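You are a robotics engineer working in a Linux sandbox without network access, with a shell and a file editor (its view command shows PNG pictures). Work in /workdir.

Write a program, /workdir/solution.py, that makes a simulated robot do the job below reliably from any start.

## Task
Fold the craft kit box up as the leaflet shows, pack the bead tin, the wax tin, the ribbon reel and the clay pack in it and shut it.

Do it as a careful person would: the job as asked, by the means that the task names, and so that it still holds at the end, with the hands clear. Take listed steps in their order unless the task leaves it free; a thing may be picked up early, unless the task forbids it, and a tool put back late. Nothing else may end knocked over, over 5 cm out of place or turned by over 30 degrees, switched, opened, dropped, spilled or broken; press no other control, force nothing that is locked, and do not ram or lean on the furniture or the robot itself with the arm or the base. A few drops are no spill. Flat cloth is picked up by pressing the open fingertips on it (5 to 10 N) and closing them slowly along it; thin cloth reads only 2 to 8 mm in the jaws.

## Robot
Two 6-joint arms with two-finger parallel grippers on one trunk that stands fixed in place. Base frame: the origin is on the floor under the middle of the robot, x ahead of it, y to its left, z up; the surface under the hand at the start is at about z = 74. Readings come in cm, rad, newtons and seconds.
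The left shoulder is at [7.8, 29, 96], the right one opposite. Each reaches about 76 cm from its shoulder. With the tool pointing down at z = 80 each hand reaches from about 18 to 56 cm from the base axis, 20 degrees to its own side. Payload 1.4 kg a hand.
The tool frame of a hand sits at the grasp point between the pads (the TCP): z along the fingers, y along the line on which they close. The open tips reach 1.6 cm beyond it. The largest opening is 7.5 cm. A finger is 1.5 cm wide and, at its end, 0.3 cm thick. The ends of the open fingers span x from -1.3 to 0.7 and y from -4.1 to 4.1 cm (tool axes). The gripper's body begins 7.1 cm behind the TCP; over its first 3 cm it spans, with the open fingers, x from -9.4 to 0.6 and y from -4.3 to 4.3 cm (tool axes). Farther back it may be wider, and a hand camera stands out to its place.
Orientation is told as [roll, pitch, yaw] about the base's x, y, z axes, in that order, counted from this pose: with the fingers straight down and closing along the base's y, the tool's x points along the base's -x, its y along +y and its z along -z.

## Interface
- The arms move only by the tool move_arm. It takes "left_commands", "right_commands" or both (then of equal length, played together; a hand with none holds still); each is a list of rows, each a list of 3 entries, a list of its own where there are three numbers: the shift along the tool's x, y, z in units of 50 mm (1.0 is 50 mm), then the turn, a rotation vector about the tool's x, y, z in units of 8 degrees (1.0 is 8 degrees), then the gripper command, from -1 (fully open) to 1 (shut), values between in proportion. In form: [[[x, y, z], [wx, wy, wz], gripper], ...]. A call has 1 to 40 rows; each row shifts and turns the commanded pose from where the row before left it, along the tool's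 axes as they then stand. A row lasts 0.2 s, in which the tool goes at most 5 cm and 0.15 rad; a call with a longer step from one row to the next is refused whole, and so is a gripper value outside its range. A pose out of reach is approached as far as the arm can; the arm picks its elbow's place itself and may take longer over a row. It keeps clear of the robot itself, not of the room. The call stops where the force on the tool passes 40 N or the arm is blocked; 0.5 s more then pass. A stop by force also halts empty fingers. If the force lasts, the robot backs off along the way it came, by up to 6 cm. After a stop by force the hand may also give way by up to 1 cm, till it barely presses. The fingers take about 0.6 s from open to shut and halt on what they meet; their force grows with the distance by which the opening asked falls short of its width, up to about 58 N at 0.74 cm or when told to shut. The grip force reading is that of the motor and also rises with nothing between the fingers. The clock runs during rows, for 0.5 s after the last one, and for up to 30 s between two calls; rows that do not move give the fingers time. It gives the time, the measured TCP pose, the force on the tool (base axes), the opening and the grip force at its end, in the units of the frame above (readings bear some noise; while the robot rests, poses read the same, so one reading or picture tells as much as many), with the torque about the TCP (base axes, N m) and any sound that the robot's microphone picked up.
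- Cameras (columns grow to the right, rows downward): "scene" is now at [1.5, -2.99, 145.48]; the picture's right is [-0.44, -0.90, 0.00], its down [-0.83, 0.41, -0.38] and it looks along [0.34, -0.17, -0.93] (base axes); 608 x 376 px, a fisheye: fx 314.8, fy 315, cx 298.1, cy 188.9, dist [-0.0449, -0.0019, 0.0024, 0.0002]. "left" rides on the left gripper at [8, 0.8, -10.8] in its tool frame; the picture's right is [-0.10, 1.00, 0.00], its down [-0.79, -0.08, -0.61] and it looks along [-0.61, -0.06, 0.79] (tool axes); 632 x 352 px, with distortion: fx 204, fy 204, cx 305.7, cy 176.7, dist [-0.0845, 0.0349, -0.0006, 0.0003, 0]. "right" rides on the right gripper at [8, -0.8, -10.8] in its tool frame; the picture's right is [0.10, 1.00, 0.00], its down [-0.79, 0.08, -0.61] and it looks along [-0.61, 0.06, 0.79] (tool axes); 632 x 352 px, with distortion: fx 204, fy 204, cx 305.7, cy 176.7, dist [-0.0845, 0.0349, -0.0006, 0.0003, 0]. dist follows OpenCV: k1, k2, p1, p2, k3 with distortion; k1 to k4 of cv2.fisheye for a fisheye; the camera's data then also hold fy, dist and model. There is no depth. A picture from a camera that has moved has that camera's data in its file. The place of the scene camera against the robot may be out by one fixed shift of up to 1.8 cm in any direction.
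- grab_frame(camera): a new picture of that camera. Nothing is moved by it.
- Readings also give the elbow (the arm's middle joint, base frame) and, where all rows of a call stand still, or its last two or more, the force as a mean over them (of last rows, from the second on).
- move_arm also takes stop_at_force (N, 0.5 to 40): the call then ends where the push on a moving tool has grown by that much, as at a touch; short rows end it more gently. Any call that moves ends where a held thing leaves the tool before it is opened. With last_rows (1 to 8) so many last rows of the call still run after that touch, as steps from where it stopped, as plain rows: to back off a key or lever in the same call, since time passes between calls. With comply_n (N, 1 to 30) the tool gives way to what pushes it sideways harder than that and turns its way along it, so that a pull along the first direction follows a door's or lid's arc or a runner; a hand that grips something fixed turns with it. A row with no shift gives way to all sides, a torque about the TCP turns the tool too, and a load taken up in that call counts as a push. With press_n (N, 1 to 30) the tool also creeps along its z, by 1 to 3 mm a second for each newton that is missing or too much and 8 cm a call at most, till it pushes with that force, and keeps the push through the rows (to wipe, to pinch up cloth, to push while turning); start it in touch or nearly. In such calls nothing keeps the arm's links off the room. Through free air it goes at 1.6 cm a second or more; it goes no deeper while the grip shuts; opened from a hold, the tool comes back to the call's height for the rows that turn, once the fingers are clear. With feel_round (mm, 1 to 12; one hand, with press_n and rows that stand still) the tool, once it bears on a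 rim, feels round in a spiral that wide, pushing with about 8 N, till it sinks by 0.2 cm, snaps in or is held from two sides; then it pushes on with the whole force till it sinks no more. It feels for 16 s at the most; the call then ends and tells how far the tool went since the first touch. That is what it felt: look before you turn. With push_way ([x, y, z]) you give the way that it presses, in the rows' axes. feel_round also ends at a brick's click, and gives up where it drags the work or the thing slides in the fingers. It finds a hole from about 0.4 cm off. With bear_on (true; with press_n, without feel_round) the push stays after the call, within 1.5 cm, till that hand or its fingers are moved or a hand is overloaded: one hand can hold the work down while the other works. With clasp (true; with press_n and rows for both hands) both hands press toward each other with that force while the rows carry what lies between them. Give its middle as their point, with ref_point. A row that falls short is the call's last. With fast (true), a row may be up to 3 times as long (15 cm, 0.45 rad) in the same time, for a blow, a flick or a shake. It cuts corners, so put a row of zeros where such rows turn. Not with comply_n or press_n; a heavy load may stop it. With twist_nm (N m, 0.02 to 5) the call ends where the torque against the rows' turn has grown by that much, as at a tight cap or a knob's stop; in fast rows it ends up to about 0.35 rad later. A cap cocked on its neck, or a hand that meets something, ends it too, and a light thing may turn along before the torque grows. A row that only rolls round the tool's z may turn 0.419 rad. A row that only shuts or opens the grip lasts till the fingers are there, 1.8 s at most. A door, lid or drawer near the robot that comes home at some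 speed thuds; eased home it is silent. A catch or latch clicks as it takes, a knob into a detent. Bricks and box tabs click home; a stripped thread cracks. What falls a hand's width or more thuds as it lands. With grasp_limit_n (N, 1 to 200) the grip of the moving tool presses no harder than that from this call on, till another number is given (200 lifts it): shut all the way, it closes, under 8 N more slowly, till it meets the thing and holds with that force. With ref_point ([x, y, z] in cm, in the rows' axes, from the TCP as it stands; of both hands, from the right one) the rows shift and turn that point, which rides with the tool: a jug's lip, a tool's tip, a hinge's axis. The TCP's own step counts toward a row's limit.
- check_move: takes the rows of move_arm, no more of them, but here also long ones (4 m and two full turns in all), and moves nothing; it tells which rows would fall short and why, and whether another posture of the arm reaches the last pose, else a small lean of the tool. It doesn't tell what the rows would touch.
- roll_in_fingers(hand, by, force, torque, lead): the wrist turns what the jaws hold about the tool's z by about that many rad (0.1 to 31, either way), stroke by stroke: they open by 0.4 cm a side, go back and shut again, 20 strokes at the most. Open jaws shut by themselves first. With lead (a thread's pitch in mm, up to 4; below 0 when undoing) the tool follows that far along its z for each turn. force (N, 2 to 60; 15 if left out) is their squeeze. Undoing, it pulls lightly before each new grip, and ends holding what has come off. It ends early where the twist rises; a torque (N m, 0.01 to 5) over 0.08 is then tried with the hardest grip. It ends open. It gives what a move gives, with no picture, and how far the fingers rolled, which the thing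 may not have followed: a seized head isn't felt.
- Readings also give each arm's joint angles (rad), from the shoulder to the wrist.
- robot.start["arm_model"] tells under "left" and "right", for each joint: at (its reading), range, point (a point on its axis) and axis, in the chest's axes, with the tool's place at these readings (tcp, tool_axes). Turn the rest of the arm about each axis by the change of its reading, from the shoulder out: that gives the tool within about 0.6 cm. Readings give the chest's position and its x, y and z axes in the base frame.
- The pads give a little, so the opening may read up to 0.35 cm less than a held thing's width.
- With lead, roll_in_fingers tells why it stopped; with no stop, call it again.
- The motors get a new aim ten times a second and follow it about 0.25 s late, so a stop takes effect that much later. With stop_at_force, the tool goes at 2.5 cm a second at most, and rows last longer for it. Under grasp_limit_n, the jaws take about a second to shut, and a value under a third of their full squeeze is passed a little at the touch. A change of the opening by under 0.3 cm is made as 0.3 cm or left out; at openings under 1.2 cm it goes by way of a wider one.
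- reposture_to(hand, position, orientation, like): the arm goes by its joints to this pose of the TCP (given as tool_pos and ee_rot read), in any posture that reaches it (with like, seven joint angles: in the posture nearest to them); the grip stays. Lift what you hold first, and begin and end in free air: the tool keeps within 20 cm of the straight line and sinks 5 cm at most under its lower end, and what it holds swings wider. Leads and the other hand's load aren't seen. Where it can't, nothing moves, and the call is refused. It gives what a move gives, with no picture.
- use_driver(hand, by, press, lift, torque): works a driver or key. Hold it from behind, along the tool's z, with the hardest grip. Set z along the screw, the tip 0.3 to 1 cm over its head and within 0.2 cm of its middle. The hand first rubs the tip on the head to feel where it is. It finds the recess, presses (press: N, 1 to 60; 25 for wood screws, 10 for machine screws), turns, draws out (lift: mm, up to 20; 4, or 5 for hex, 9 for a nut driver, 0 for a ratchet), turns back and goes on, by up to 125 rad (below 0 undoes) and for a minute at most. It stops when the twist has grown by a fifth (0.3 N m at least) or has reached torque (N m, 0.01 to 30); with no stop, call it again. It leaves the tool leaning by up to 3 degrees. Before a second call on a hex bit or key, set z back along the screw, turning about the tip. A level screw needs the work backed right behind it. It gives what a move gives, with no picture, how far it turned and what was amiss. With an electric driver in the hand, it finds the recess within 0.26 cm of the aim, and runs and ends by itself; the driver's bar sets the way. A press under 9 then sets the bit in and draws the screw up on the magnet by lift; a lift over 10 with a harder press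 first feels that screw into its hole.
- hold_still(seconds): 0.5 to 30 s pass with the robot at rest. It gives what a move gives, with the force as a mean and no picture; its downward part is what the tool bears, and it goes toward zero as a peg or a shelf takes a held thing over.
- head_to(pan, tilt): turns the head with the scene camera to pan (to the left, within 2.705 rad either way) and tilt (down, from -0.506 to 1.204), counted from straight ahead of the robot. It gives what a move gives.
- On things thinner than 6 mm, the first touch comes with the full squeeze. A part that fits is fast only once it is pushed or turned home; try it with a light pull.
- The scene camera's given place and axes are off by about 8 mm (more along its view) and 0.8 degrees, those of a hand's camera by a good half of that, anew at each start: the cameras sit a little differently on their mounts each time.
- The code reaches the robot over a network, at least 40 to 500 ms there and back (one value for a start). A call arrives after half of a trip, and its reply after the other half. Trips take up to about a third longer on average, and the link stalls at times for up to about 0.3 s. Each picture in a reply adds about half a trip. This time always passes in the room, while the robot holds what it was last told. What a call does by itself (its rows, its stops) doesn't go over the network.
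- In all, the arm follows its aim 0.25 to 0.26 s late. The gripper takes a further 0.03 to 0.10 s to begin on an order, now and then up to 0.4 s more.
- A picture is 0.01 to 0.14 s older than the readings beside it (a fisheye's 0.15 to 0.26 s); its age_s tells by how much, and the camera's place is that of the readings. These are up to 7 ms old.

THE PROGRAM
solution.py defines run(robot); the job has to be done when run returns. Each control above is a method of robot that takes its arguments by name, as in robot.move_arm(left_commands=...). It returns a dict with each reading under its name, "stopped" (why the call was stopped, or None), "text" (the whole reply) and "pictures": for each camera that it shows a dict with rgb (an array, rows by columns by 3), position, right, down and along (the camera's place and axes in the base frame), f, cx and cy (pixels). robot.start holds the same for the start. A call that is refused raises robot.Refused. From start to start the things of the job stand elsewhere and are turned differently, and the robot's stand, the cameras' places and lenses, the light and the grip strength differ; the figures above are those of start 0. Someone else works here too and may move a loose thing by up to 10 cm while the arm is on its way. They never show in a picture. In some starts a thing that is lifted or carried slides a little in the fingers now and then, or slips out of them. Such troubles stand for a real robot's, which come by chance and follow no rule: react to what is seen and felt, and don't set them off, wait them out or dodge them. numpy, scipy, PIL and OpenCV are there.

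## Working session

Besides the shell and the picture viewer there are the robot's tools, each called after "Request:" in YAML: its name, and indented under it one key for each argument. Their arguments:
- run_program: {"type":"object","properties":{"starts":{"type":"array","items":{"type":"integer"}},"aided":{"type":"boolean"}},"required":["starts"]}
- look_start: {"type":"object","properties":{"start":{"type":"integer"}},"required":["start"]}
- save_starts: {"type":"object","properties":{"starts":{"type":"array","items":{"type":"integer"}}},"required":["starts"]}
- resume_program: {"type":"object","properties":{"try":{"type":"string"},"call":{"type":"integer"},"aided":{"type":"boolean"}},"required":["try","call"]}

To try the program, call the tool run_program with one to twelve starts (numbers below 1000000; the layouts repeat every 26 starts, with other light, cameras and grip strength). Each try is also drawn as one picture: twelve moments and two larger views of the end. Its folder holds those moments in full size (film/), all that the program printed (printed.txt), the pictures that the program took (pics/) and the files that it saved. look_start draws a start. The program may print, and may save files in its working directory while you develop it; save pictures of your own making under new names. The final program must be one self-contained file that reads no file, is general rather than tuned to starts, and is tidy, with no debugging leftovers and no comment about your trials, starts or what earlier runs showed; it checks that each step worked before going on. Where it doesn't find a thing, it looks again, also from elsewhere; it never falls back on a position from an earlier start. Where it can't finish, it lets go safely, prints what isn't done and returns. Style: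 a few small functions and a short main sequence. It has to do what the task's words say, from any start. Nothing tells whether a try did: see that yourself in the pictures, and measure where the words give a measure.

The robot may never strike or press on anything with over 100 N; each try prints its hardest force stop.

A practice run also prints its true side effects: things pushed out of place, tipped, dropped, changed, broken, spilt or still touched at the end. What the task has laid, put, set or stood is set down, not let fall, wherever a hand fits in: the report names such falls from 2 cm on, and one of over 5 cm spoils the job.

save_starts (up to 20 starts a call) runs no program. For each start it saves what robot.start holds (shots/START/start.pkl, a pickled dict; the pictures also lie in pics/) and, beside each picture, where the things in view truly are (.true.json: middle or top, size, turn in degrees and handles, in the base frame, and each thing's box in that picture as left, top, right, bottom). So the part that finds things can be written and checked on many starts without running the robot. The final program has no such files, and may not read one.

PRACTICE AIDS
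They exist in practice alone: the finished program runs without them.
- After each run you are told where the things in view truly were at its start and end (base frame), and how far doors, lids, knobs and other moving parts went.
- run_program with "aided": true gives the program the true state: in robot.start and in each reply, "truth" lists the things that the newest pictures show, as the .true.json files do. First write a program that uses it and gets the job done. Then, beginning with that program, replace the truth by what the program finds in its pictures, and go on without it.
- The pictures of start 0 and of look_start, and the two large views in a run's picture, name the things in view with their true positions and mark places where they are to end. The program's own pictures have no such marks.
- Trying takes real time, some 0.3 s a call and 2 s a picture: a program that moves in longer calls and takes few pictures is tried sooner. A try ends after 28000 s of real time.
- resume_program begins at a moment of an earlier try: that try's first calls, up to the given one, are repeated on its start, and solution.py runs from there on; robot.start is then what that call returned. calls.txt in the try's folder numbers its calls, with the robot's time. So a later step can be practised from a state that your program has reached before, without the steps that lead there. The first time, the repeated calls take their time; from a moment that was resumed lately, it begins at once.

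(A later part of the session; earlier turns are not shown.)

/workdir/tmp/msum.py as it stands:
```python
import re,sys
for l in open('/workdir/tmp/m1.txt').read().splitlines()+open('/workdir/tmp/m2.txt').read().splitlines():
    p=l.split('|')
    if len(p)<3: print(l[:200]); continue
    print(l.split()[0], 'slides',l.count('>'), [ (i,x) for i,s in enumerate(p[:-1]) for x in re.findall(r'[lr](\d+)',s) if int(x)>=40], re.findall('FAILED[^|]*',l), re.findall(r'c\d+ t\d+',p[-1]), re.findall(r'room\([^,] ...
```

```bash
cd /workdir && ls dev && wc -l dev/p*.py && cat dev/mk.sh && cat dev/x3.py
```

```text
bak058
bak059
bak060
bak063
bak064
bak065
devlib.py
last.sh
logs.sh
mall.sh
mk.sh
mock.py
mont.py
old
p1_motion.py
p2_model.py
p3_vision.py
p4_planning.py
p5_1flaps.py
p5_2ears.py
p5_3front.py
p5_4back.py
p5_5pack.py
p5_6shut.py
p6_main.py
reg.py
sub.py
truth.py
vt.py
x1.py
x2.py
x3.py
x4.py
x5.py
x6.py
   276 dev/p1_motion.py
   155 dev/p2_model.py
   280 dev/p3_vision.py
   423 dev/p4_planning.py
   120 dev/p5_1flaps.py
    82 dev/p5_2ears.py
   172 dev/p5_3front.py
    24 dev/p5_4back.py
   300 dev/p5_5pack.py
   130 dev/p5_6shut.py
    18 dev/p6_main.py
  1980 total
#!/bin/bash
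# mk.sh exp.py [checkpoint.pkl ...]
cd /workdir/dev; cat p[0-5]_*.py truth.py devlib.py > ../solution.py; x=$1; shift; cd /workdir
python3 - "$@" >> solution.py <<'PY'
import sys, base64, pickle, os
cps = {}
for f in sys.argv[1:]:
    d = open(f, 'rb').read(); n = pickle.loads(d)['n']; run = os.path.dirname(f)
    t = [float(l.split()[1]) for l in open(run + '/calls.txt') if l.split()[0] == str(n)][0]
    cps[t] = base64.b64encode(d).decode(); print('resume', os.path.basename(run), n, t, file=sys.stderr)
print('CP=%r' % (cps or None))
PY
cat dev/$x >> solution.py; python3 -m py_compile solution.py
import sys
for n in ('catch', 'overfold', 'lock', 'tip', 'seat_tabs'): traced(n)
_rf, _ti = raise_front, tuck_in
def raise_front(job, *a): _rf(job, *a); say(' raised c%d' % G.n, '#%d' % (len(SHOTS) - 1), fmt((job.box.x, job.box.y, job.box.yaw)), fmt([job.box.angles[k] for k in CHAIN], 0), state())
def tuck_in(job, *a): say(' swung c%d' % G.n, state()); _ti(job, *a); say(' tucked c%d' % G.n, '#%d' % (len(SHOTS) - 1), fmt((job.box.x, job.box.y, job.box.yaw)), state())
_pe = push_ear
def push_ear(job, ear, plan, guesses):
    t = ' %s %s' % (SHORT[ear], 'press' if plan.ways[0].width else 'sweep'); G.tag = None
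    ap = job.approach
    def approach(*a, **k):
        w = ap(*a, **k); G.tag = t; return w
    job.approach = approach
    try: _pe(job, ear, plan, guesses)
    finally: del job.approach
def item(name):
    t = T.get(name)
    return '' if not t else 'true %s y%d' % (fmt(t['centre']), t.get('yaw', 0) % 180)
_sg = Packer.sighted
def local(name): return fmt(true_box(T).local(vec(*T[name]['centre']))) if name in T else ''
def sg(s, view, supply, span):
    was = supply in s.packed; ok = _sg(s, view, supply, span); b = s.spot(supply); t = T.get(supply.name)
    if view not in G.pics: G.pics.append(view); cv2.imwrite('seek%03d%s.jpg' % (G.n, view.camera[0]), view.picture['rgb'][..., ::-1]); SHOTS.append(dict(seek=G.n, view=(view.camera, view.picture, view.pivots, view.turns, view.balls), errors=s.job.sight.errors, T=dict(T), tray=s.job.room.tray, box=raw(s.job.box)))
    if supply in s.packed:
        p = s.packed[supply]; key = local(supply.name); old = G.lies.get(supply.name)
        if span == 0: say('   close', ok, fmt((p.x, p.y))); G.lies.pop(supply.name, None)
        elif view.camera == 'scene' and (old is None or not ok or np.hypot(p.x - old[0], p.y - old[1]) > 0.6): say('   lies', supply.name[:4], ok, fmt((p.x, p.y)), key); G.lies[supply.name] = p.x, p.y
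    elif not ok or t and np.hypot(b.x - t['centre'][0], b.y - t['centre'][1]) > 2.2: say('   sighted', G.n, view.camera, supply.name, span, ok, fmt((b.x, b.y, b.yaw)), item(supply.name))
    return ok
G.lies = {}
Packer.sighted = sg
_pu, _ld, _dt, _nu, _de = Packer.pick_up, Packer.lay_down, Packer.draw_tray, Packer.nudge, Arm.descend
def de(s, goal):
    r = _de(s, goal); G.desc = 'dz%.1f F%.0f' % (r, s.read('ft_force')[2]); return r
Arm.descend = de
def pu(s, supply, plan):
    r = G.desc = None
    try: r = _pu(s, supply, plan); return r
    finally: say(' pick c%d' % G.n, supply.name, '%s%.0f' % (plan.arm.name[0], plan.cost), fmt(plan.notes), bool(r), 'w%.1f' % plan.arm.width(), G.desc)
def ld(s, supply, plan, *a):
    R = plan.ways[2].R
    try: _ld(s, supply, plan, *a)
    finally: say(' lay c%d' % G.n, supply.name, '%s%.0f' % (plan.arm.name[0], plan.cost), fmt(plan.notes[:2], 2), 'h%.0f' % np.degrees(np.arctan2(-R[1, 0], -R[0, 0])), supply in s.packed, G.desc)
def nu(s, supply): say(' NUDGE c%d' % G.n, supply.name); _nu(s, supply)
Packer.nudge = nu
def dt(s, spot): a = s.shift; _dt(s, spot); say(' draw c%d' % G.n, s.job.room.tray, s.shift, item('supplies tray'))
Packer.pick_up, Packer.lay_down, Packer.draw_tray = pu, ld, dt
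def pack_all(job):
    pack_supplies(job)
    if 'craft kit box' in T:
        for arm in job.rig.arms: job.park(arm)
        job.rig.picture('scene'); b = true_box(T); say('   items', *[fmt(b.local(vec(*T[x.name]['centre']))) for x in SUPPLIES if x.name in T])
def shut(job):
    cp = job.complete
    def complete(what, done, work, tries):
        def w(): work(); G.tag = ' shut'
        def d(): r = done(); say('   seen %.1f+%.1f' % (job.box.angles['back'], job.box.angles['lid'])); return r
        cp(what, d, w, tries)
    job.complete = complete; shut_lid(job)
STEPS = dict(sides=lambda job: raise_flaps(job, SIDES.values(), 86), ears=fold_ears, front=fold_front, back=crease_back,
             tuck=fold_lid_flaps, down=set_down, pack=pack_all, shut=shut)
@guarded
def run(robot):
    job = begin(robot, CP); names = list(STEPS)
    for n in names[names.index(G.stage) + 1 if CP else 0:]: STEPS[n](job); checkpoint(job, n)
```

```bash
cd /workdir && cat dev/p5_5pack.py
```

```text
# ---------------------------------------------------------------- packing

# A supply's colour beside the tray's grey (logs of red, green and blue), how far down its flank has that colour,
# its length and width, and the grip that it bears.
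Supply = namedtuple('Supply', 'name colour flank length width grip')
SUPPLIES = [Supply('bead tin', (0.6, 0.6, 0.6), 0, 4.8, 4.8, 12), Supply('wax tin', (0.5, 0.32, -0.24), 1.6, 4.2, 4.2, 12),
            Supply('ribbon reel', (0.45, -0.18, 0), 0, 4.6, 4.6, 10), Supply('clay pack', (0.5, 0.07, -0.27), 1.6, 5.6, 3.8, 5)]
SLOTS = [(3.7, 3.25), (3.7, -3.25), (-2.0, 3.25), (-2.0, -3.25)]
CELL, DRAW = 0.2, 4.0


def grid(half):
    return np.dstack(np.meshgrid(*[np.arange(-half, half + CELL / 2, CELL)] * 2, 0)[:3])


def stencil(supply, yaw, slant):
    """Weights that add up the supply's top and flank, as seen at this slant, and take off a band round them."""
    u, v, _ = np.moveaxis(np.abs([(grid(6) + depth * slant) @ turn(2, yaw) for depth in np.linspace(0, supply.flank, 3)]), -1, 0)
    out = np.hypot(u, v) - supply.width / 2 if supply.length == supply.width else np.maximum(u - supply.length / 2, v - supply.width / 2)
    inside, band = out.min(0) < -0.1, np.abs(out.min(0) - 0.5) < 0.5
    return (inside / inside.sum() - band / band.sum()).astype(np.float32)


def tray_grey(view, tray, box):
    """The log of the commonest hue on the tray's floor, if enough of that is seen."""
    floor = put(tray, np.array(list(product(range(-9, 10), range(-9, 10), [TABLE + 0.4]))))[None]
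    colours = np.log(view.sample(floor, view.rgb)[view.sample(floor, view.unhidden(box.rim())) > 0.9] + 10)
    alike = np.linalg.norm(np.diff(colours)[:, None] - np.diff(colours), axis=-1) < 0.08
    return np.median(colours[alike[alike.sum(1).argmax()]], 0) if len(colours) > 80 else None


def likeness(colours, grey, supply):
    """How near colours are to a supply's hue, or to what glaring light makes of it; a white one has to be bright."""
    shades = np.log(colours + 10) - grey
    plain, glaring = shades - supply.colour, shades - np.minimum(np.add(supply.colour, 0.2), np.log(258) - grey)
    off = np.minimum(np.linalg.norm(np.diff(plain), axis=-1), np.hypot(np.linalg.norm(np.diff(glaring), axis=-1), glaring.mean(-1)))
    tolerance = 0.33 if np.ptp(supply.colour) else np.minimum(0.03 + shades.sum(-1) / 5, 0.3)
    return np.clip(tolerance - off, 0, 0.22).astype(np.float32)


def find_supply(view, grey, supply, around, span, hiding):
    """How clearly a supply shows near a place, and a frame that lies where and as it does."""
    points, far = grid(span + 4) + vec(around.x, around.y, TABLE + 2.2), np.linalg.norm(grid(span + 4), axis=-1) / span
    like = likeness(view.sample(points, cv2.GaussianBlur(view.rgb, (0, 0), 0.7)), grey, supply)
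    for operation, size in ((cv2.MORPH_CLOSE, 9), (cv2.MORPH_TOPHAT, 37)):
        like = cv2.morphologyEx(like, operation, cv2.getStructuringElement(cv2.MORPH_ELLIPSE, (size, size)))
    like *= view.sample(points, view.unhidden(*hiding, margin=-0.3))
    yaws = range(0, 180 if supply.length > supply.width else 1, 10)
    slant = np.clip((around.origin - view.eye) / (view.eye[2] - TABLE - 1.3), -1.3, 1.3) * (1, 1, 0)
    scores = np.array([cv2.filter2D(like, -1, stencil(supply, yaw, slant)) for yaw in yaws]) * (far < 1) * (1 - 0.15 * far)
    turned, *cell = np.unravel_index(scores.argmax(), scores.shape)
    return scores.max(), Box(*points[tuple(cell)][:2], yaws[turned])


def beside(points, spots):
    """How far points are from supplies that lie at these spots."""
    return np.min([np.maximum(np.hypot(points[..., 0] - spot.x, points[..., 1] - spot.y) - 2.5, points[..., 2] - TABLE - 2.2)
                   for spot in [Box(0, 999, 0), *spots]], 0)


def in_the_way(supply, spot, free):
    """How far a supply in the box reaches under the tuck or a wing, or into a free slot."""
    size = vec(supply.length, supply.width, 0)
    depth, breadth, _ = np.abs(turn(2, spot.yaw * (supply.length > supply.width))) @ size / 2
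    return max(depth - spot.x - 5.75, breadth + abs(spot.y) - 7.3, *(4.5 - np.hypot(spot.x - u, spot.y - v) for u, v in free))


def astride(u, v, z, pitch, heading, width, push=0):
    """Jaws round a supply that lies at u, v, their ends so far over its ground."""
    x = np.interp(pitch, (-30, 0, 45), (-1.3, -0.5, 0.7))
    low = max((corner - x) * np.sin(np.radians(pitch)) for corner in (-1.3, 0.7))
    return Box(0, 0, 0).way(vec(u, v, z + low + 0.35), pose(pitch, heading=heading), width, (0, 0, -push), vec(x, 0, 1.6))


def pickings(supply, avoid, gap):
    """From a place with a good view down to a supply, with jaws that are open by this gap beyond it, and up again."""
    options, oblong = [], supply.length > supply.width
    for heading, (pitch, short) in product(range(0, 360, 15), [*product((-25, -12, 0, 10, 20, 30, 38, 45), [0]), *[(45, 1)] * oblong]):
        askew, endwise = oblong * abs((heading + 45) % 90 - 45), oblong and 45 < heading % 180 < 135
        if askew + short <= 15 * (not endwise):
            back, size = -turn(2, heading)[:2, 0], supply.length if endwise else supply.width
            ways = [astride(*max(pitch - 20, 0) / 4 * back, 8 + max(pitch, 0) / 10, min(pitch, 32), heading, OPEN)]
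            ways += [astride(*(short + z * max(pitch, 0) / 130) * back, z, pitch, heading, min(size + gap + askew / 15, OPEN), push)
                     for z, push in ((4, 0), (0, 2), (4, 0))]
            options.append((abs(pitch - 10) / 4 + askew + 12 * endwise + 15 * short, ways, (pitch, size)))
    return Moves(options, avoid, tray=False)


def layings(box, supply, pick, free, taken):
    """From the box's middle down to a free slot, and up again; the hand is pitched much as it was when it took the supply."""
    (held, size), options = pick.notes, []
    headings = [a for a in range(0, 360, 15) if supply.length == supply.width or abs((a + 45) % 90 - 45) <= 15]
    for slot, heading, pitch in product(free, headings, held + np.arange(-24, 17, 8)):
        steps = (0.4, 4.2, 0, 0), (1, 3.6, 0, 0), (1, 0, 0, 1.5), (1, 0, size + 1, 0), (1, 8, size + 1, 0)
        askew = (supply.length > supply.width) * (heading % 90 > 0)
        depth = supply.length if (heading % 180 in (0, 15, 165)) == (size == supply.width) else supply.width
        front = slot[0] < 0
        cost = abs(pitch - held) ** 2 / 30 + 8 * askew + 5 * ((supply.width > 4.5) == front) + (3 + 12 * front) * (depth > 5)
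        options.append((cost, [astride(*share * vec(*slot), z, pitch, heading, width, push) for share, z, width, push in steps],
                        (*slot, 90 * (depth == supply.width))))
    return Moves(options, lambda balls: np.minimum(box.distance(balls, WALLS), beside(balls, taken)), sides=(pick.arm.side,))


def tray_hooks(heading, far):
    """Shut fingers inside the tray's rim draw it against this heading."""
    rim = 9.8 / np.abs(turn(2, heading)[:2, 0]).max()
    steps = (2, 9, 0, 0), (2, 0, 0, 3), (0, 0, 1.5, 3), (-far, 0, 3, 3), (1 - far, 1, 0, 0), (1 - far, 6, 0, 0)
    return Moves([(pitch / 4, [astride(*(inside - rim) * turn(2, heading)[:2, 0], z, pitch, heading, 0)._replace(force=turn(2, heading) @ vec(-pull, 0, -push))
                               for inside, z, pull, push in steps], None) for pitch in (15, 25, 35)], tray=False)


class Packer:
    """Takes the supplies into the box one by one; the spots of those that are packed are kept in the box's axes."""

    def __init__(self, job):
        self.job, self.rig, self.greys, self.tries = job, job.rig, {}, Counter()
        self.loose, self.packed, self.shift = dict.fromkeys(SUPPLIES, Box(*job.room.tray)), {}, np.zeros(3)

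    def spot(self, supply):
        box, inner = self.job.box, self.packed.get(supply)
        return Box(*box.world((inner.x, inner.y, 0))[:2], box.yaw + inner.yaw) if inner else self.loose[supply]

    def note(self, supply, spot, packed):
        """Files a supply as packed or as loose."""
        (self.loose if packed else self.packed).pop(supply, None)
        (self.packed if packed else self.loose)[supply] = spot

    def sighted(self, view, supply, span):
        """Looks for a supply round where it was, within this span if it is loose; tells whether it is there."""
        box, loose = self.job.box, supply in self.loose
        if (grey := tray_grey(view, self.job.room.tray, box)) is not None:
            self.greys[view.camera] = grey
        if (grey := self.greys.get(view.camera, self.greys.get('scene'))) is None:
            return False
        walls = [box.world([box.on(panel, *corner) for corner in PANELS[panel][3]]) for panel in WALLS]
        score, spot = find_supply(view, grey, supply, self.spot(supply), span if loose else 4.5, walls * loose)
        if score > 0.075:
            u, v, _ = box.local(spot.origin)
            packed = max(abs(u), abs(v)) < 7
            self.note(supply, Box(u, v, spot.yaw - box.yaw) if packed else spot, packed)
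        return score > 0.075

    def seek(self):
        """Sees where the box and the supplies are; one that has been missed is looked for farther afield."""
        self.job.park(*self.rig.arms)
        self.job.sight.expect(place=0.5)
        self.job.sight.update([scene := self.job.sight.view('scene')])
        for supply in SUPPLIES:
            self.sighted(scene, supply, min(12 + 7 * self.tries['look', supply], 33))

    def slots(self):
        """The slots of the packed supplies, and those that are free."""
        order = min(permutations(SLOTS), key=lambda order: sum((spot.x - u) ** 2 + (spot.y - v) ** 2 for spot, (u, v) in zip(self.packed.values(), order)))
        return dict(zip(self.packed, order)), order[len(self.packed):]

    def picks(self, supply):
        """The good plans for taking a supply, one for each arm and pitch, the cheapest first."""
        spot, box = self.spot(supply), self.job.box
        others = [self.spot(other) for other in SUPPLIES if other is not supply]
        world = lambda balls: spot.world(balls - TABLE * Z)
        moves = pickings(supply, lambda balls: np.minimum(box.distance(world(balls), WALLS), beside(world(balls), others)), OPEN if supply in self.loose else 2)
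        plans = sorted((plan.crowded() for arm in self.rig.arms for plan in moves.plans(arm, [spot], self.job.room, 40)), key=lambda plan: plan.cost)
        return [plan for i, plan in enumerate(plans)
                if plan.cost < plans[0].cost + 20 and not any(other.arm is plan.arm and other.notes == plan.notes for other in plans[:i])]

    def plan_carry(self, supply, picks):
        """The pick that goes best with laying the supply into the box, and the plan for that."""
        box, shape = self.job.box, self.job.box.moved()
        lays = [layings(shape, supply, pick, self.slots()[1], self.packed.values()) for pick in picks]
        costs = [pick.cost + min(lay.best([pick.arm], [box], self.job.room).cost, 30 + max(20 - pick.notes[0], 0)) for pick, lay in zip(picks, lays)]
        spread = shape.folded(front=0, back=0, **dict.fromkeys(SIDES.values(), 0))
        return picks[np.argmin(costs)], *self.job.arrange(lays[np.argmin(costs)], shapes=[spread], toll=self.lid_in_the_way, content=20)

    def lid_in_the_way(self, places):
        """The cost of having to carry the supplies high over the open lid."""
        x, y, _ = np.moveaxis(self.job.room.tray - places, -1, 0)
        return np.interp(np.cos(np.arctan2(y, x) - np.radians(places[..., 2])), (0.4, 0.7), (0, 28))

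    def track_tray(self):
        """Sees where the tray is, and how far that is from where it stood at first."""
        job = self.job
        views = job.first_view.correct(job.sight.errors[CAMERAS['scene']]), job.sight.view('scene')
        start, now = (find_tray(view, job.room.tray[:, None] + np.outer((7.5, 7.5, 18), (-1, 1))) for view in views)
        if start is not None and now is not None:
            job.room.tray, self.shift = now, (now - start) * (1, 1, 0)

    def draw_tray(self, spot):
        """Draws the tray a little nearer, to bring its far corner within reach; it has to stay near its place."""
        room, arm = self.job.room, min(self.rig.arms, key=lambda arm: np.hypot(spot.x - 6, spot.y - 30 * arm.side))
        heading = np.degrees(np.arctan2(spot.y - 30 * arm.side, spot.x - 6))
        self.track_tray()
        away, aside, _ = self.shift @ turn(2, heading)
        far = away + np.sqrt(max(DRAW ** 2 - aside ** 2, 0))
        self.tries['draw'] += 1 if far > 0.6 else 4
        if far > 0.6:
            plan = tray_hooks(heading - room.tray[2], far + 0.4 * (self.tries['draw'] - 1)).best([arm], [Box(*room.tray)], room)
            self.job.travel(arm, plan.at(Box(*room.tray))[0]._replace(width=OPEN))
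            if (tray := find_tray(self.job.sight.view(arm.name), room.tray[:, None] + np.outer((3, 3, 9), (-1, 1)))) is not None:
                room.tray = tray
            arm.go(*plan.at(Box(*room.tray)), step=0.8)
            room.tray, self.shift = (place - far * turn(2, heading)[:, 0] for place in (room.tray, self.shift))

    def pick_up(self, supply, plan):
        """Looks from close by and takes a supply; gives the ways that led to it, or None if it lies elsewhere."""
        arm, before = plan.arm, self.spot(supply)
        self.job.make_way(plan)
        self.job.travel(arm, plan.at(before)[0])
        if not self.sighted(self.job.sight.view(arm.name), supply, 11):
            arm.failures.append(arm.q)
            self.tries['look', supply] += 1
            if self.tries['look', supply] % 3:
                raise Halted(f'the {supply.name} is not seen')
        spot = self.spot(supply)
        turned = (supply.length > supply.width) * ((spot.yaw - before.yaw + 90) % 180 - 90)
        if abs(turned) > 30 or np.linalg.norm(spot.origin - before.origin) > 3:
            return None
        _, *ways = plan.at(Box(spot.x, spot.y, before.yaw + turned))
        arm.go(ways[0], step=1.3)
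        if arm.descend(ways[1]) > 1.4 or not self.holds(arm, supply, plan.notes[1]):
            self.job.let_go(arm)
            raise Halted(f'the {supply.name} is missed')
        return ways

    def holds(self, arm, supply, size):
        arm.grip(0, supply.grip, still=4)
        return abs(arm.width() - size) < 0.8

    def release(self, arm, supply, spot):
        """Opens just enough, rises, and looks at what is left in the box."""
        opened = arm.way._replace(width=arm.width() + 1, force=np.zeros(3))
        arm.go(opened, step=9, still=2)
        self.note(supply, spot, True)
        arm.go(lifted(opened, 8.5), step=1.5)
        self.sighted(self.job.sight.view(arm.name), supply, 0)

    def lay_down(self, supply, plan, size, source):
        """Sets a supply down in its slot; if it cannot get there, it is put back."""
        arm = plan.arm
        for attempt in range(3):
            with suppress(Halted):
                arm.go(lifted(source[2]._replace(width=0) if attempt == 0 else arm.way, 4), step=1.3)
                _, over, down, *_ = self.job.approach(plan, laden=True)
                arm.go(over, step=1.3)
                if arm.descend(down) < 1 + 0.5 * attempt and arm.width() > size - 0.8:
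                    return self.release(arm, supply, Box(*plan.notes))
            if not self.holds(arm, supply, size):
                self.note(supply, Box(*arm.point()[:2], 0), False)
                self.tries['look', supply] += 3
                raise Halted(f'the {supply.name} has slipped')
        self.job.travel(arm, source[0]._replace(width=0), laden=True)
        arm.go(source[1]._replace(width=0), source[1], source[2])

    def fetch(self, supply):
        for _ in range(3):
            spot, picks = self.spot(supply), self.picks(supply)
            far = np.hypot(spot.x - 6, abs(spot.y) - 30) > 61 and np.abs(within(self.job.room.tray, spot.origin)).max() < 10
            if picks[0].cost > 35 and far and self.tries['draw'] < 4:
                return self.draw_tray(spot)
            if picks[0].cost > 500:
                raise Failed(f'the {supply.name} is out of reach')
            pick, lay = self.plan_carry(supply, picks)
            if source := self.pick_up(supply, pick):
                return self.lay_down(supply, lay, pick.notes[1], source)

    def astray(self):
        """A packed supply that is in the way and within reach; each try at moving it makes a little more pass."""
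        excess = {supply: in_the_way(supply, spot, self.slots()[1]) - 0.06 * self.tries['nudge', supply] ** 2 for supply, spot in self.packed.items()}
        return next((supply for supply in sorted(excess, key=excess.get, reverse=True) if excess[supply] > 0 and self.picks(supply)[0].cost < 90), None)

    def nudge(self, supply):
        """Takes a packed supply again and moves it to its slot, so low that it pushes its neighbours along."""
        slot, spot, plan = self.slots()[0][supply], self.packed[supply], self.picks(supply)[0]
        arm, shift = plan.arm, self.job.box.R @ vec(slot[0] - spot.x, slot[1] - spot.y, 0)
        self.tries['nudge', supply] += 1
        if self.pick_up(supply, plan):
            goal = arm.point() + shift
            for _ in range(2):
                there = arm.way._replace(at=arm.way.at + (goal - arm.point()) * (1, 1, 0), force=np.zeros(3))
                arm.go(lifted(arm.way, there.at[2] - TABLE + 0.9), raised(there, 0.9), there, step=0.6)
            self.release(arm, supply, Box(*slot, spot.yaw))


def pack_supplies(job):
    packer = Packer(job)
    for _ in range(30):
        try:
            packer.seek()
            if supply := packer.astray():
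                packer.nudge(supply)
            elif packer.loose:
                packer.fetch(min(packer.loose, key=lambda supply: packer.picks(supply)[0].cost - 4 * (supply.length - supply.width)))
            else:
                break
        except Halted:
            job.withdraw()
    if packer.loose:
        raise Failed(f"the {' and the '.join(supply.name for supply in packer.loose)} could not be packed")
    job.room.heap = 0.5
```

```bash
cd /workdir && cat tmp/whole.txt && cat dev/mall.sh && (time (SEED=1 timeout 560 dev/mall.sh "$(cat tmp/whole.txt)" >/dev/null)); python3 tmp/msum.py
```

```text
raise_flaps(job, SIDES.values(), 86); job.notes.append('|'); fold_ears(job); job.notes.append('|'); fold_front(job); job.notes.append('|'); crease_back(job); job.notes.append('|'); fold_lid_flaps(job); job.notes.append('|'); set_down(job); job.notes.append('|'); pack_supplies(job); job.notes.append('|'); shut_lid(job)
#!/bin/bash
cd /workdir; python3 dev/mock.py "$1" $(seq 0 12) > tmp/m1.txt 2>&1 & python3 dev/mock.py "$1" $(seq 13 25) > tmp/m2.txt 2>&1; wait; cat tmp/m1.txt tmp/m2.txt
0 slides 13 [] [] ['c301 t927'] []
1 slides 15 [] [] ['c307 t930'] []
2 slides 13 [(6, '40')] [] ['c303 t916'] []
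3 slides 11 [] [] ['c280 t861'] []
4 slides 9 [(2, '40'), (3, '41')] [] ['c268 t824'] []
5 slides 11 [] [] ['c285 t861'] []
6 slides 14 [] [] ['c296 t922'] []
7 slides 12 [] [] ['c291 t895'] []
8 slides 6 [] [] ['c267 t800'] []
9 slides 10 [] [] ['c283 t853'] []
10 slides 10 [] [] ['c283 t853'] []
11 slides 9 [] [] ['c268 t828'] []
12 slides 13 [(2, '45')] [] ['c295 t887'] []
13 slides 13 [(3, '57')] [] ['c286 t881'] []
14 slides 15 [] [] ['c299 t923'] ["room(-2.5, 'work',"]
15 slides 14 [(6, '53')] [] ['c303 t918'] []
16 slides 11 [] [] ['c287 t864'] []
17 slides 14 [] [] ['c291 t898'] []
18 slides 14 [(1, '61'), (3, '64'), (4, '41')] [] ['c299 t889'] ["room(-2.16, 'work',"]
19 slides 16 [] [] ['c309 t938'] []
20 slides 14 [(6, '56')] [] ['c303 t941'] ["room(-3.76, 'work',"]
21 slides 11 [] [] ['c280 t861'] []
22 slides 10 [] [] ['c282 t844'] []
23 slides 15 [(1, '73'), (3, '78')] [] ['c312 t947'] ["room(-2.73, 'work',"]
24 slides 9 [] [] ['c268 t835'] []
25 slides 12 [(3, '44')] [] ['c281 t871'] []
real	7m54.520s
user	14m52.440s
sys	0m26.864s
```

```bash
cd /workdir && mkdir -p dev/bak066 && cp dev/p*.py dev/x3.py dev/bak066/ && bash dev/mk.sh x3.py && echo built
```

```text
built
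```

Request:
run_program:
  starts: [33,41,42,47,50,30,37,43,44,46,49,51]
  aided: true

```text
start 33: the program ran to its end; ended at 1492 s after 626 calls; force stops 0; side effects: none; picture: runs/066_start33/film.png
truly, at the start (base frame, cm): craft kit box middle [35.3, 19.2, 74.1], turned -98.0 degrees; bead tin middle [50.0, -12.3, 75.3], turned -149.0 degrees; craft kit box inside top [35.4, 19.1, 74.3], turned -98.0 degrees; wax tin middle [41.7, -17.2, 75.3], turned -149.0 degrees; ribbon reel middle [54.9, -20.5, 75.3], turned -149.0 degrees; clay pack middle [46.6, -25.4, 75.3], turned -149.0 degrees; craft kit box right side middle [33.7, 8.2, 74.1], turned to 0.0 degrees (shut 90.0, open 0.0); craft kit box right front ear middle [23.6, 9.6, 74.1], turned to -0.0 degrees (shut 90.0, open 0.0); craft kit box right back ear middle [43.7, 6.8, 74.1], turned to 0.0 degrees (shut 90.0, open 0.0); craft kit box front wall middle [25.3, 20.6, 74.1], turned to -0.0 degrees (shut 90.0, open 0.0); craft kit box wall top middle [22.6, 20.9, 74.1], turned to -0.0 degrees (shut 90.0, open 0.0); craft kit box back wall middle [45.3, 17.7, 74.1], turned to -0.0 degrees (shut 90.0, open 0.0); craft kit box inner wall middle [19.9, 21.3, 74.1], turned to 0.0 degrees (shut 90.0, open 0.0); supplies tray middle [48.3, -18.9, 74.5], turned -149.0 degrees; craft kit box right lid wing middle [53.6, 6.4, 74.1], turned to 0.0 degrees (shut 90.0, open 0.0); craft kit box left side middle [36.8, 30.1, 74.1], turned to 0.0 degrees (shut 90.0, open 0.0)
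truly, at the end (base frame, cm): craft kit box middle [43.0, 3.1, 74.1], turned 12.0 degrees; craft kit box inside top [42.9, 3.2, 74.3], turned 12.0 degrees; craft kit box left back ear middle [35.5, 8.9, 76.6], turned to 89.6 degrees (shut 90.0, open 0.0); craft kit box back wall middle [41.3, 10.6, 76.6], turned to 87.5 degrees (shut 90.0, open 0.0); supplies tray middle [48.3, -18.9, 74.5], turned -149.0 degrees; craft kit box lid middle [42.8, 3.7, 78.7], turned to 94.8 degrees (shut 90.0, open 0.0); craft kit box left lid wing middle [34.8, 1.7, 76.8], turned to 88.9 degrees (shut 90.0, open 0.0); craft kit box wall top middle [44.5, -4.1, 79.0], turned to 89.9 degrees (shut 90.0, open 0.0); craft kit box left side middle [34.5, 1.2, 76.6], turned to 89.7 degrees (shut 90.0, open 0.0); craft kit box front wall middle [44.6, -4.4, 76.6], turned to 89.4 degrees (shut 90.0, open 0.0); craft kit box inner wall middle [44.5, -3.8, 76.6], turned to 89.3 degrees (shut 90.0, open 0.0); craft kit box lid flap middle [44.4, -3.3, 76.4], turned to 84.8 degrees (shut 90.0, open 0.0); craft kit box right side middle [51.4, 4.9, 76.6], turned to 89.7 degrees (shut 90.0, open 0.0); box folding leaflet middle [54.9, 57.1, 87.3], turned -89.0 degrees
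truly, parts that move: craft kit box right side turns from 90 (shut) to 0 (open) degrees: 0 at the start, 0 to 144 on the way, 89.7 at the end; craft kit box right front ear turns from 90 (shut) to 0 (open) degrees: -0 at the start, -19.6 to 160.8 on the way, 89.6 at the end; craft kit box right back ear turns from 90 (shut) to 0 (open) degrees: 0 at the start, -19.6 to 162.8 on the way, 90 at the end; craft kit box front wall turns from 90 (shut) to 0 (open) degrees: -0 at the start, -0 to 90.7 on the way, 89.4 at the end; craft kit box wall top turns from 90 (shut) to 0 (open) degrees: -0 at the start, -0 to 97.5 on the way, 89.9 at the end; craft kit box back wall turns from 90 (shut) to 0 (open) degrees: -0 at the start, -1.4 to 90.5 on the way, 87.5 at the end; craft kit box inner wall turns from 90 (shut) to 0 (open) degrees: 0 at the start, 0 to 105.9 on the way, 89.3 at the end; craft kit box right lid wing turns from 90 (shut) to 0 (open) degrees: 0 at the start, 0 to 162 on the way, 98.9 at the end

start 41: the program ran to its end; ended at 1400 s after 585 calls; force stops 1, the hardest at 40 N; side effects: none; picture: runs/066_start41/film.png
truly, at the start (base frame, cm): craft kit box middle [39.3, 17.2, 74.1], turned -61.0 degrees; bead tin middle [55.4, -5.6, 75.3], turned -44.0 degrees; craft kit box inside top [39.4, 17.2, 74.3], turned -61.0 degrees; wax tin middle [62.3, -12.4, 75.3], turned -44.0 degrees; ribbon reel middle [62.1, 1.2, 75.3], turned -44.0 degrees; clay pack middle [69.0, -5.5, 75.3], turned -44.0 degrees; craft kit box right front ear middle [35.6, 2.6, 74.1], turned to -0.0 degrees (shut 90.0, open 0.0); craft kit box front wall middle [30.4, 12.3, 74.1], turned to -0.0 degrees (shut 90.0, open 0.0); craft kit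 box wall top middle [28.0, 11.0, 74.1], turned to -0.0 degrees (shut 90.0, open 0.0); craft kit box inner wall middle [25.6, 9.8, 74.1], turned to 0.0 degrees (shut 90.0, open 0.0); craft kit box left front ear middle [25.0, 22.0, 74.1], turned to -0.0 degrees (shut 90.0, open 0.0); craft kit box left side middle [34.0, 26.9, 74.1], turned to 0.0 degrees (shut 90.0, open 0.0); craft kit box right side middle [44.6, 7.4, 74.1], turned to 0.0 degrees (shut 90.0, open 0.0); craft kit box back wall middle [48.1, 22.0, 74.1], turned to -0.0 degrees (shut 90.0, open 0.0); craft kit box left back ear middle [42.8, 31.7, 74.1], turned to 0.0 degrees (shut 90.0, open 0.0); craft kit box right back ear middle [53.3, 12.3, 74.1], turned to 0.0 degrees (shut 90.0, open 0.0)
truly, at the end (base frame, cm): craft kit box middle [33.6, 9.1, 74.1], turned -172.0 degrees; craft kit box inside top [33.6, 9.0, 74.3], turned -172.0 degrees; wax tin middle [29.9, 10.8, 75.2], turned -156.0 degrees; ribbon reel middle [36.5, 12.9, 75.2], turned -110.0 degrees; craft kit box wall top middle [32.6, 16.4, 79.0], turned to 84.6 degrees (shut 90.0, open 0.0); craft kit box front wall middle [32.6, 16.7, 76.6], turned to 89.5 degrees (shut 90.0, open 0.0); craft kit box inner wall middle [32.7, 16.1, 76.6], turned to 95.8 degrees (shut 90.0, open 0.0); craft kit box right front ear middle [26.9, 15.6, 76.6], turned to 89.6 degrees (shut 90.0, open 0.0); craft kit box lid flap middle [32.7, 15.6, 76.3], turned to 83.1 degrees (shut 90.0, open 0.0); craft kit box lid middle [33.7, 8.4, 78.6], turned to 95.1 degrees (shut 90.0, open 0.0); craft kit box right side middle [25.0, 8.0, 76.6], turned to 89.7 degrees (shut 90.0, open 0.0); craft kit box right lid wing middle [25.6, 7.6, 76.8], turned to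 93.0 degrees (shut 90.0, open 0.0); craft kit box left side middle [42.2, 10.3, 76.6], turned to 89.8 degrees (shut 90.0, open 0.0); craft kit box back wall middle [34.6, 1.4, 76.6], turned to 87.6 degrees (shut 90.0, open 0.0); box folding leaflet middle [19.4, 58.3, 87.3], turned -41.0 degrees
truly, parts that move: craft kit box right front ear turns from 90 (shut) to 0 (open) degrees: -0 at the start, -17.1 to 162.9 on the way, 89.6 at the end; craft kit box front wall turns from 90 (shut) to 0 (open) degrees: -0 at the start, -0 to 91.3 on the way, 89.5 at the end; craft kit box wall top turns from 90 (shut) to 0 (open) degrees: -0 at the start, -0.1 to 92.8 on the way, 84.6 at the end; craft kit box inner wall turns from 90 (shut) to 0 (open) degrees: 0 at the start, 0 to 108.5 on the way, 95.8 at the end; craft kit box left front ear turns from 90 (shut) to 0 (open) degrees: -0 at the start, -13.4 to 167.4 on the way, 89.6 at the end; craft kit box left side turns from 90 (shut) to 0 (open) degrees: 0 at the start, 0 to 142.3 on the way, 89.8 at the end; craft kit box right side turns from 90 (shut) to 0 (open) degrees: 0 at the start, 0 to 144.2 on the way, 89.7 at the end; craft kit box back wall turns from 90 (shut) to 0 (open) degrees: -0 at the start, -0.3 to 90.5 on the way, 87.6 at the end

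start 42: the program ran to its end; ended at 1192 s after 540 calls; force stops 0; side effects: none; picture: runs/066_start42/film.png
truly, at the start (base frame, cm): craft kit box middle [36.6, 17.3, 74.1], turned -123.0 degrees; bead tin middle [53.8, -19.4, 75.3], turned 140.0 degrees; craft kit box inside top [36.8, 17.2, 74.3], turned -123.0 degrees; wax tin middle [46.4, -13.2, 75.3], turned 140.0 degrees; ribbon reel middle [47.6, -26.8, 75.3], turned 140.0 degrees; clay pack middle [40.2, -20.6, 75.3], turned 140.0 degrees; craft kit box right side middle [30.7, 8.0, 74.1], turned to 0.0 degrees (shut 90.0, open 0.0); craft kit box right front ear middle [22.0, 13.5, 74.1], turned to -0.0 degrees (shut 90.0, open 0.0); craft kit box right back ear middle [39.1, 2.6, 74.1], turned to 0.0 degrees (shut 90.0, open 0.0); craft kit box front wall middle [28.1, 22.8, 74.1], turned to -0.0 degrees (shut 90.0, open 0.0); craft kit box wall top middle [25.8, 24.2, 74.1], turned to -0.0 degrees (shut 90.0, open 0.0); craft kit box inner wall middle [23.5, 25.7, 74.1], turned to 0.0 degrees (shut 90.0, open 0.0); supplies tray middle [47.0, -20.0, 74.5], turned 140.0 degrees; craft kit box back wall middle [45.1, 11.9, 74.1], turned to -0.0 degrees (shut 90.0, open 0.0); craft kit box right lid wing middle [48.0, -1.9, 74.1], turned to 0.0 degrees (shut 90.0, open 0.0); craft kit box left side middle [42.6, 26.6, 74.1], turned to 0.0 degrees (shut 90.0, open 0.0)
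truly, at the end (base frame, cm): craft kit box inside top [35.2, 4.0, 74.3], turned 13.0 degrees; craft kit box back wall middle [33.5, 11.4, 76.6], turned to 87.6 degrees (shut 90.0, open 0.0); craft kit box left back ear middle [27.8, 9.7, 76.6], turned to 89.5 degrees (shut 90.0, open 0.0); craft kit box lid middle [35.1, 4.5, 78.6], turned to 95.0 degrees (shut 90.0, open 0.0); supplies tray middle [47.0, -20.0, 74.5], turned 140.0 degrees; craft kit box wall top middle [36.8, -3.3, 79.0], turned to 89.0 degrees (shut 90.0, open 0.0); craft kit box left lid wing middle [27.3, 2.6, 76.8], turned to 94.3 degrees (shut 90.0, open 0.0); craft kit box front wall middle [36.9, -3.7, 76.6], turned to 89.4 degrees (shut 90.0, open 0.0); craft kit box left side middle [26.8, 2.0, 76.6], turned to 89.7 degrees (shut 90.0, open 0.0); craft kit box inner wall middle [36.8, -3.0, 76.6], turned to 90.1 degrees (shut 90.0, open 0.0); craft kit box right side middle [43.7, 5.7, 76.6], turned to 89.7 degrees (shut 90.0, open 0.0); craft kit box lid flap middle [36.7, -2.5, 76.3], turned to 84.7 degrees (shut 90.0, open 0.0); box folding leaflet middle [55.2, 59.1, 87.3], turned -85.0 degrees
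truly, parts that move: craft kit box right side turns from 90 (shut) to 0 (open) degrees: 0 at the start, 0 to 144.6 on the way, 89.7 at the end; craft kit box right front ear turns from 90 (shut) to 0 (open) degrees: -0 at the start, -19 to 163.9 on the way, 89.6 at the end; craft kit box right back ear turns from 90 (shut) to 0 (open) degrees: 0 at the start, -19.1 to 166 on the way, 90 at the end; craft kit box front wall turns from 90 (shut) to 0 (open) degrees: -0 at the start, -0 to 91.3 on the way, 89.4 at the end; craft kit box wall top turns from 90 (shut) to 0 (open) degrees: -0 at the start, -0 to 92.1 on the way, 89 at the end; craft kit box inner wall turns from 90 (shut) to 0 (open) degrees: 0 at the start, 0 to 111.5 on the way, 90.1 at the end; craft kit box back wall turns from 90 (shut) to 0 (open) degrees: -0 at the start, -0.9 to 90.5 on the way, 87.6 at the end; craft kit box right lid wing turns from 90 (shut) to 0 (open) degrees: 0 at the start, 0 to 157.2 on the way, 95.6 at the end

start 47: the program ran to its end; ended at 31 s after 25 calls; force stops 0; side effects: none; picture: runs/066_start47/film.png
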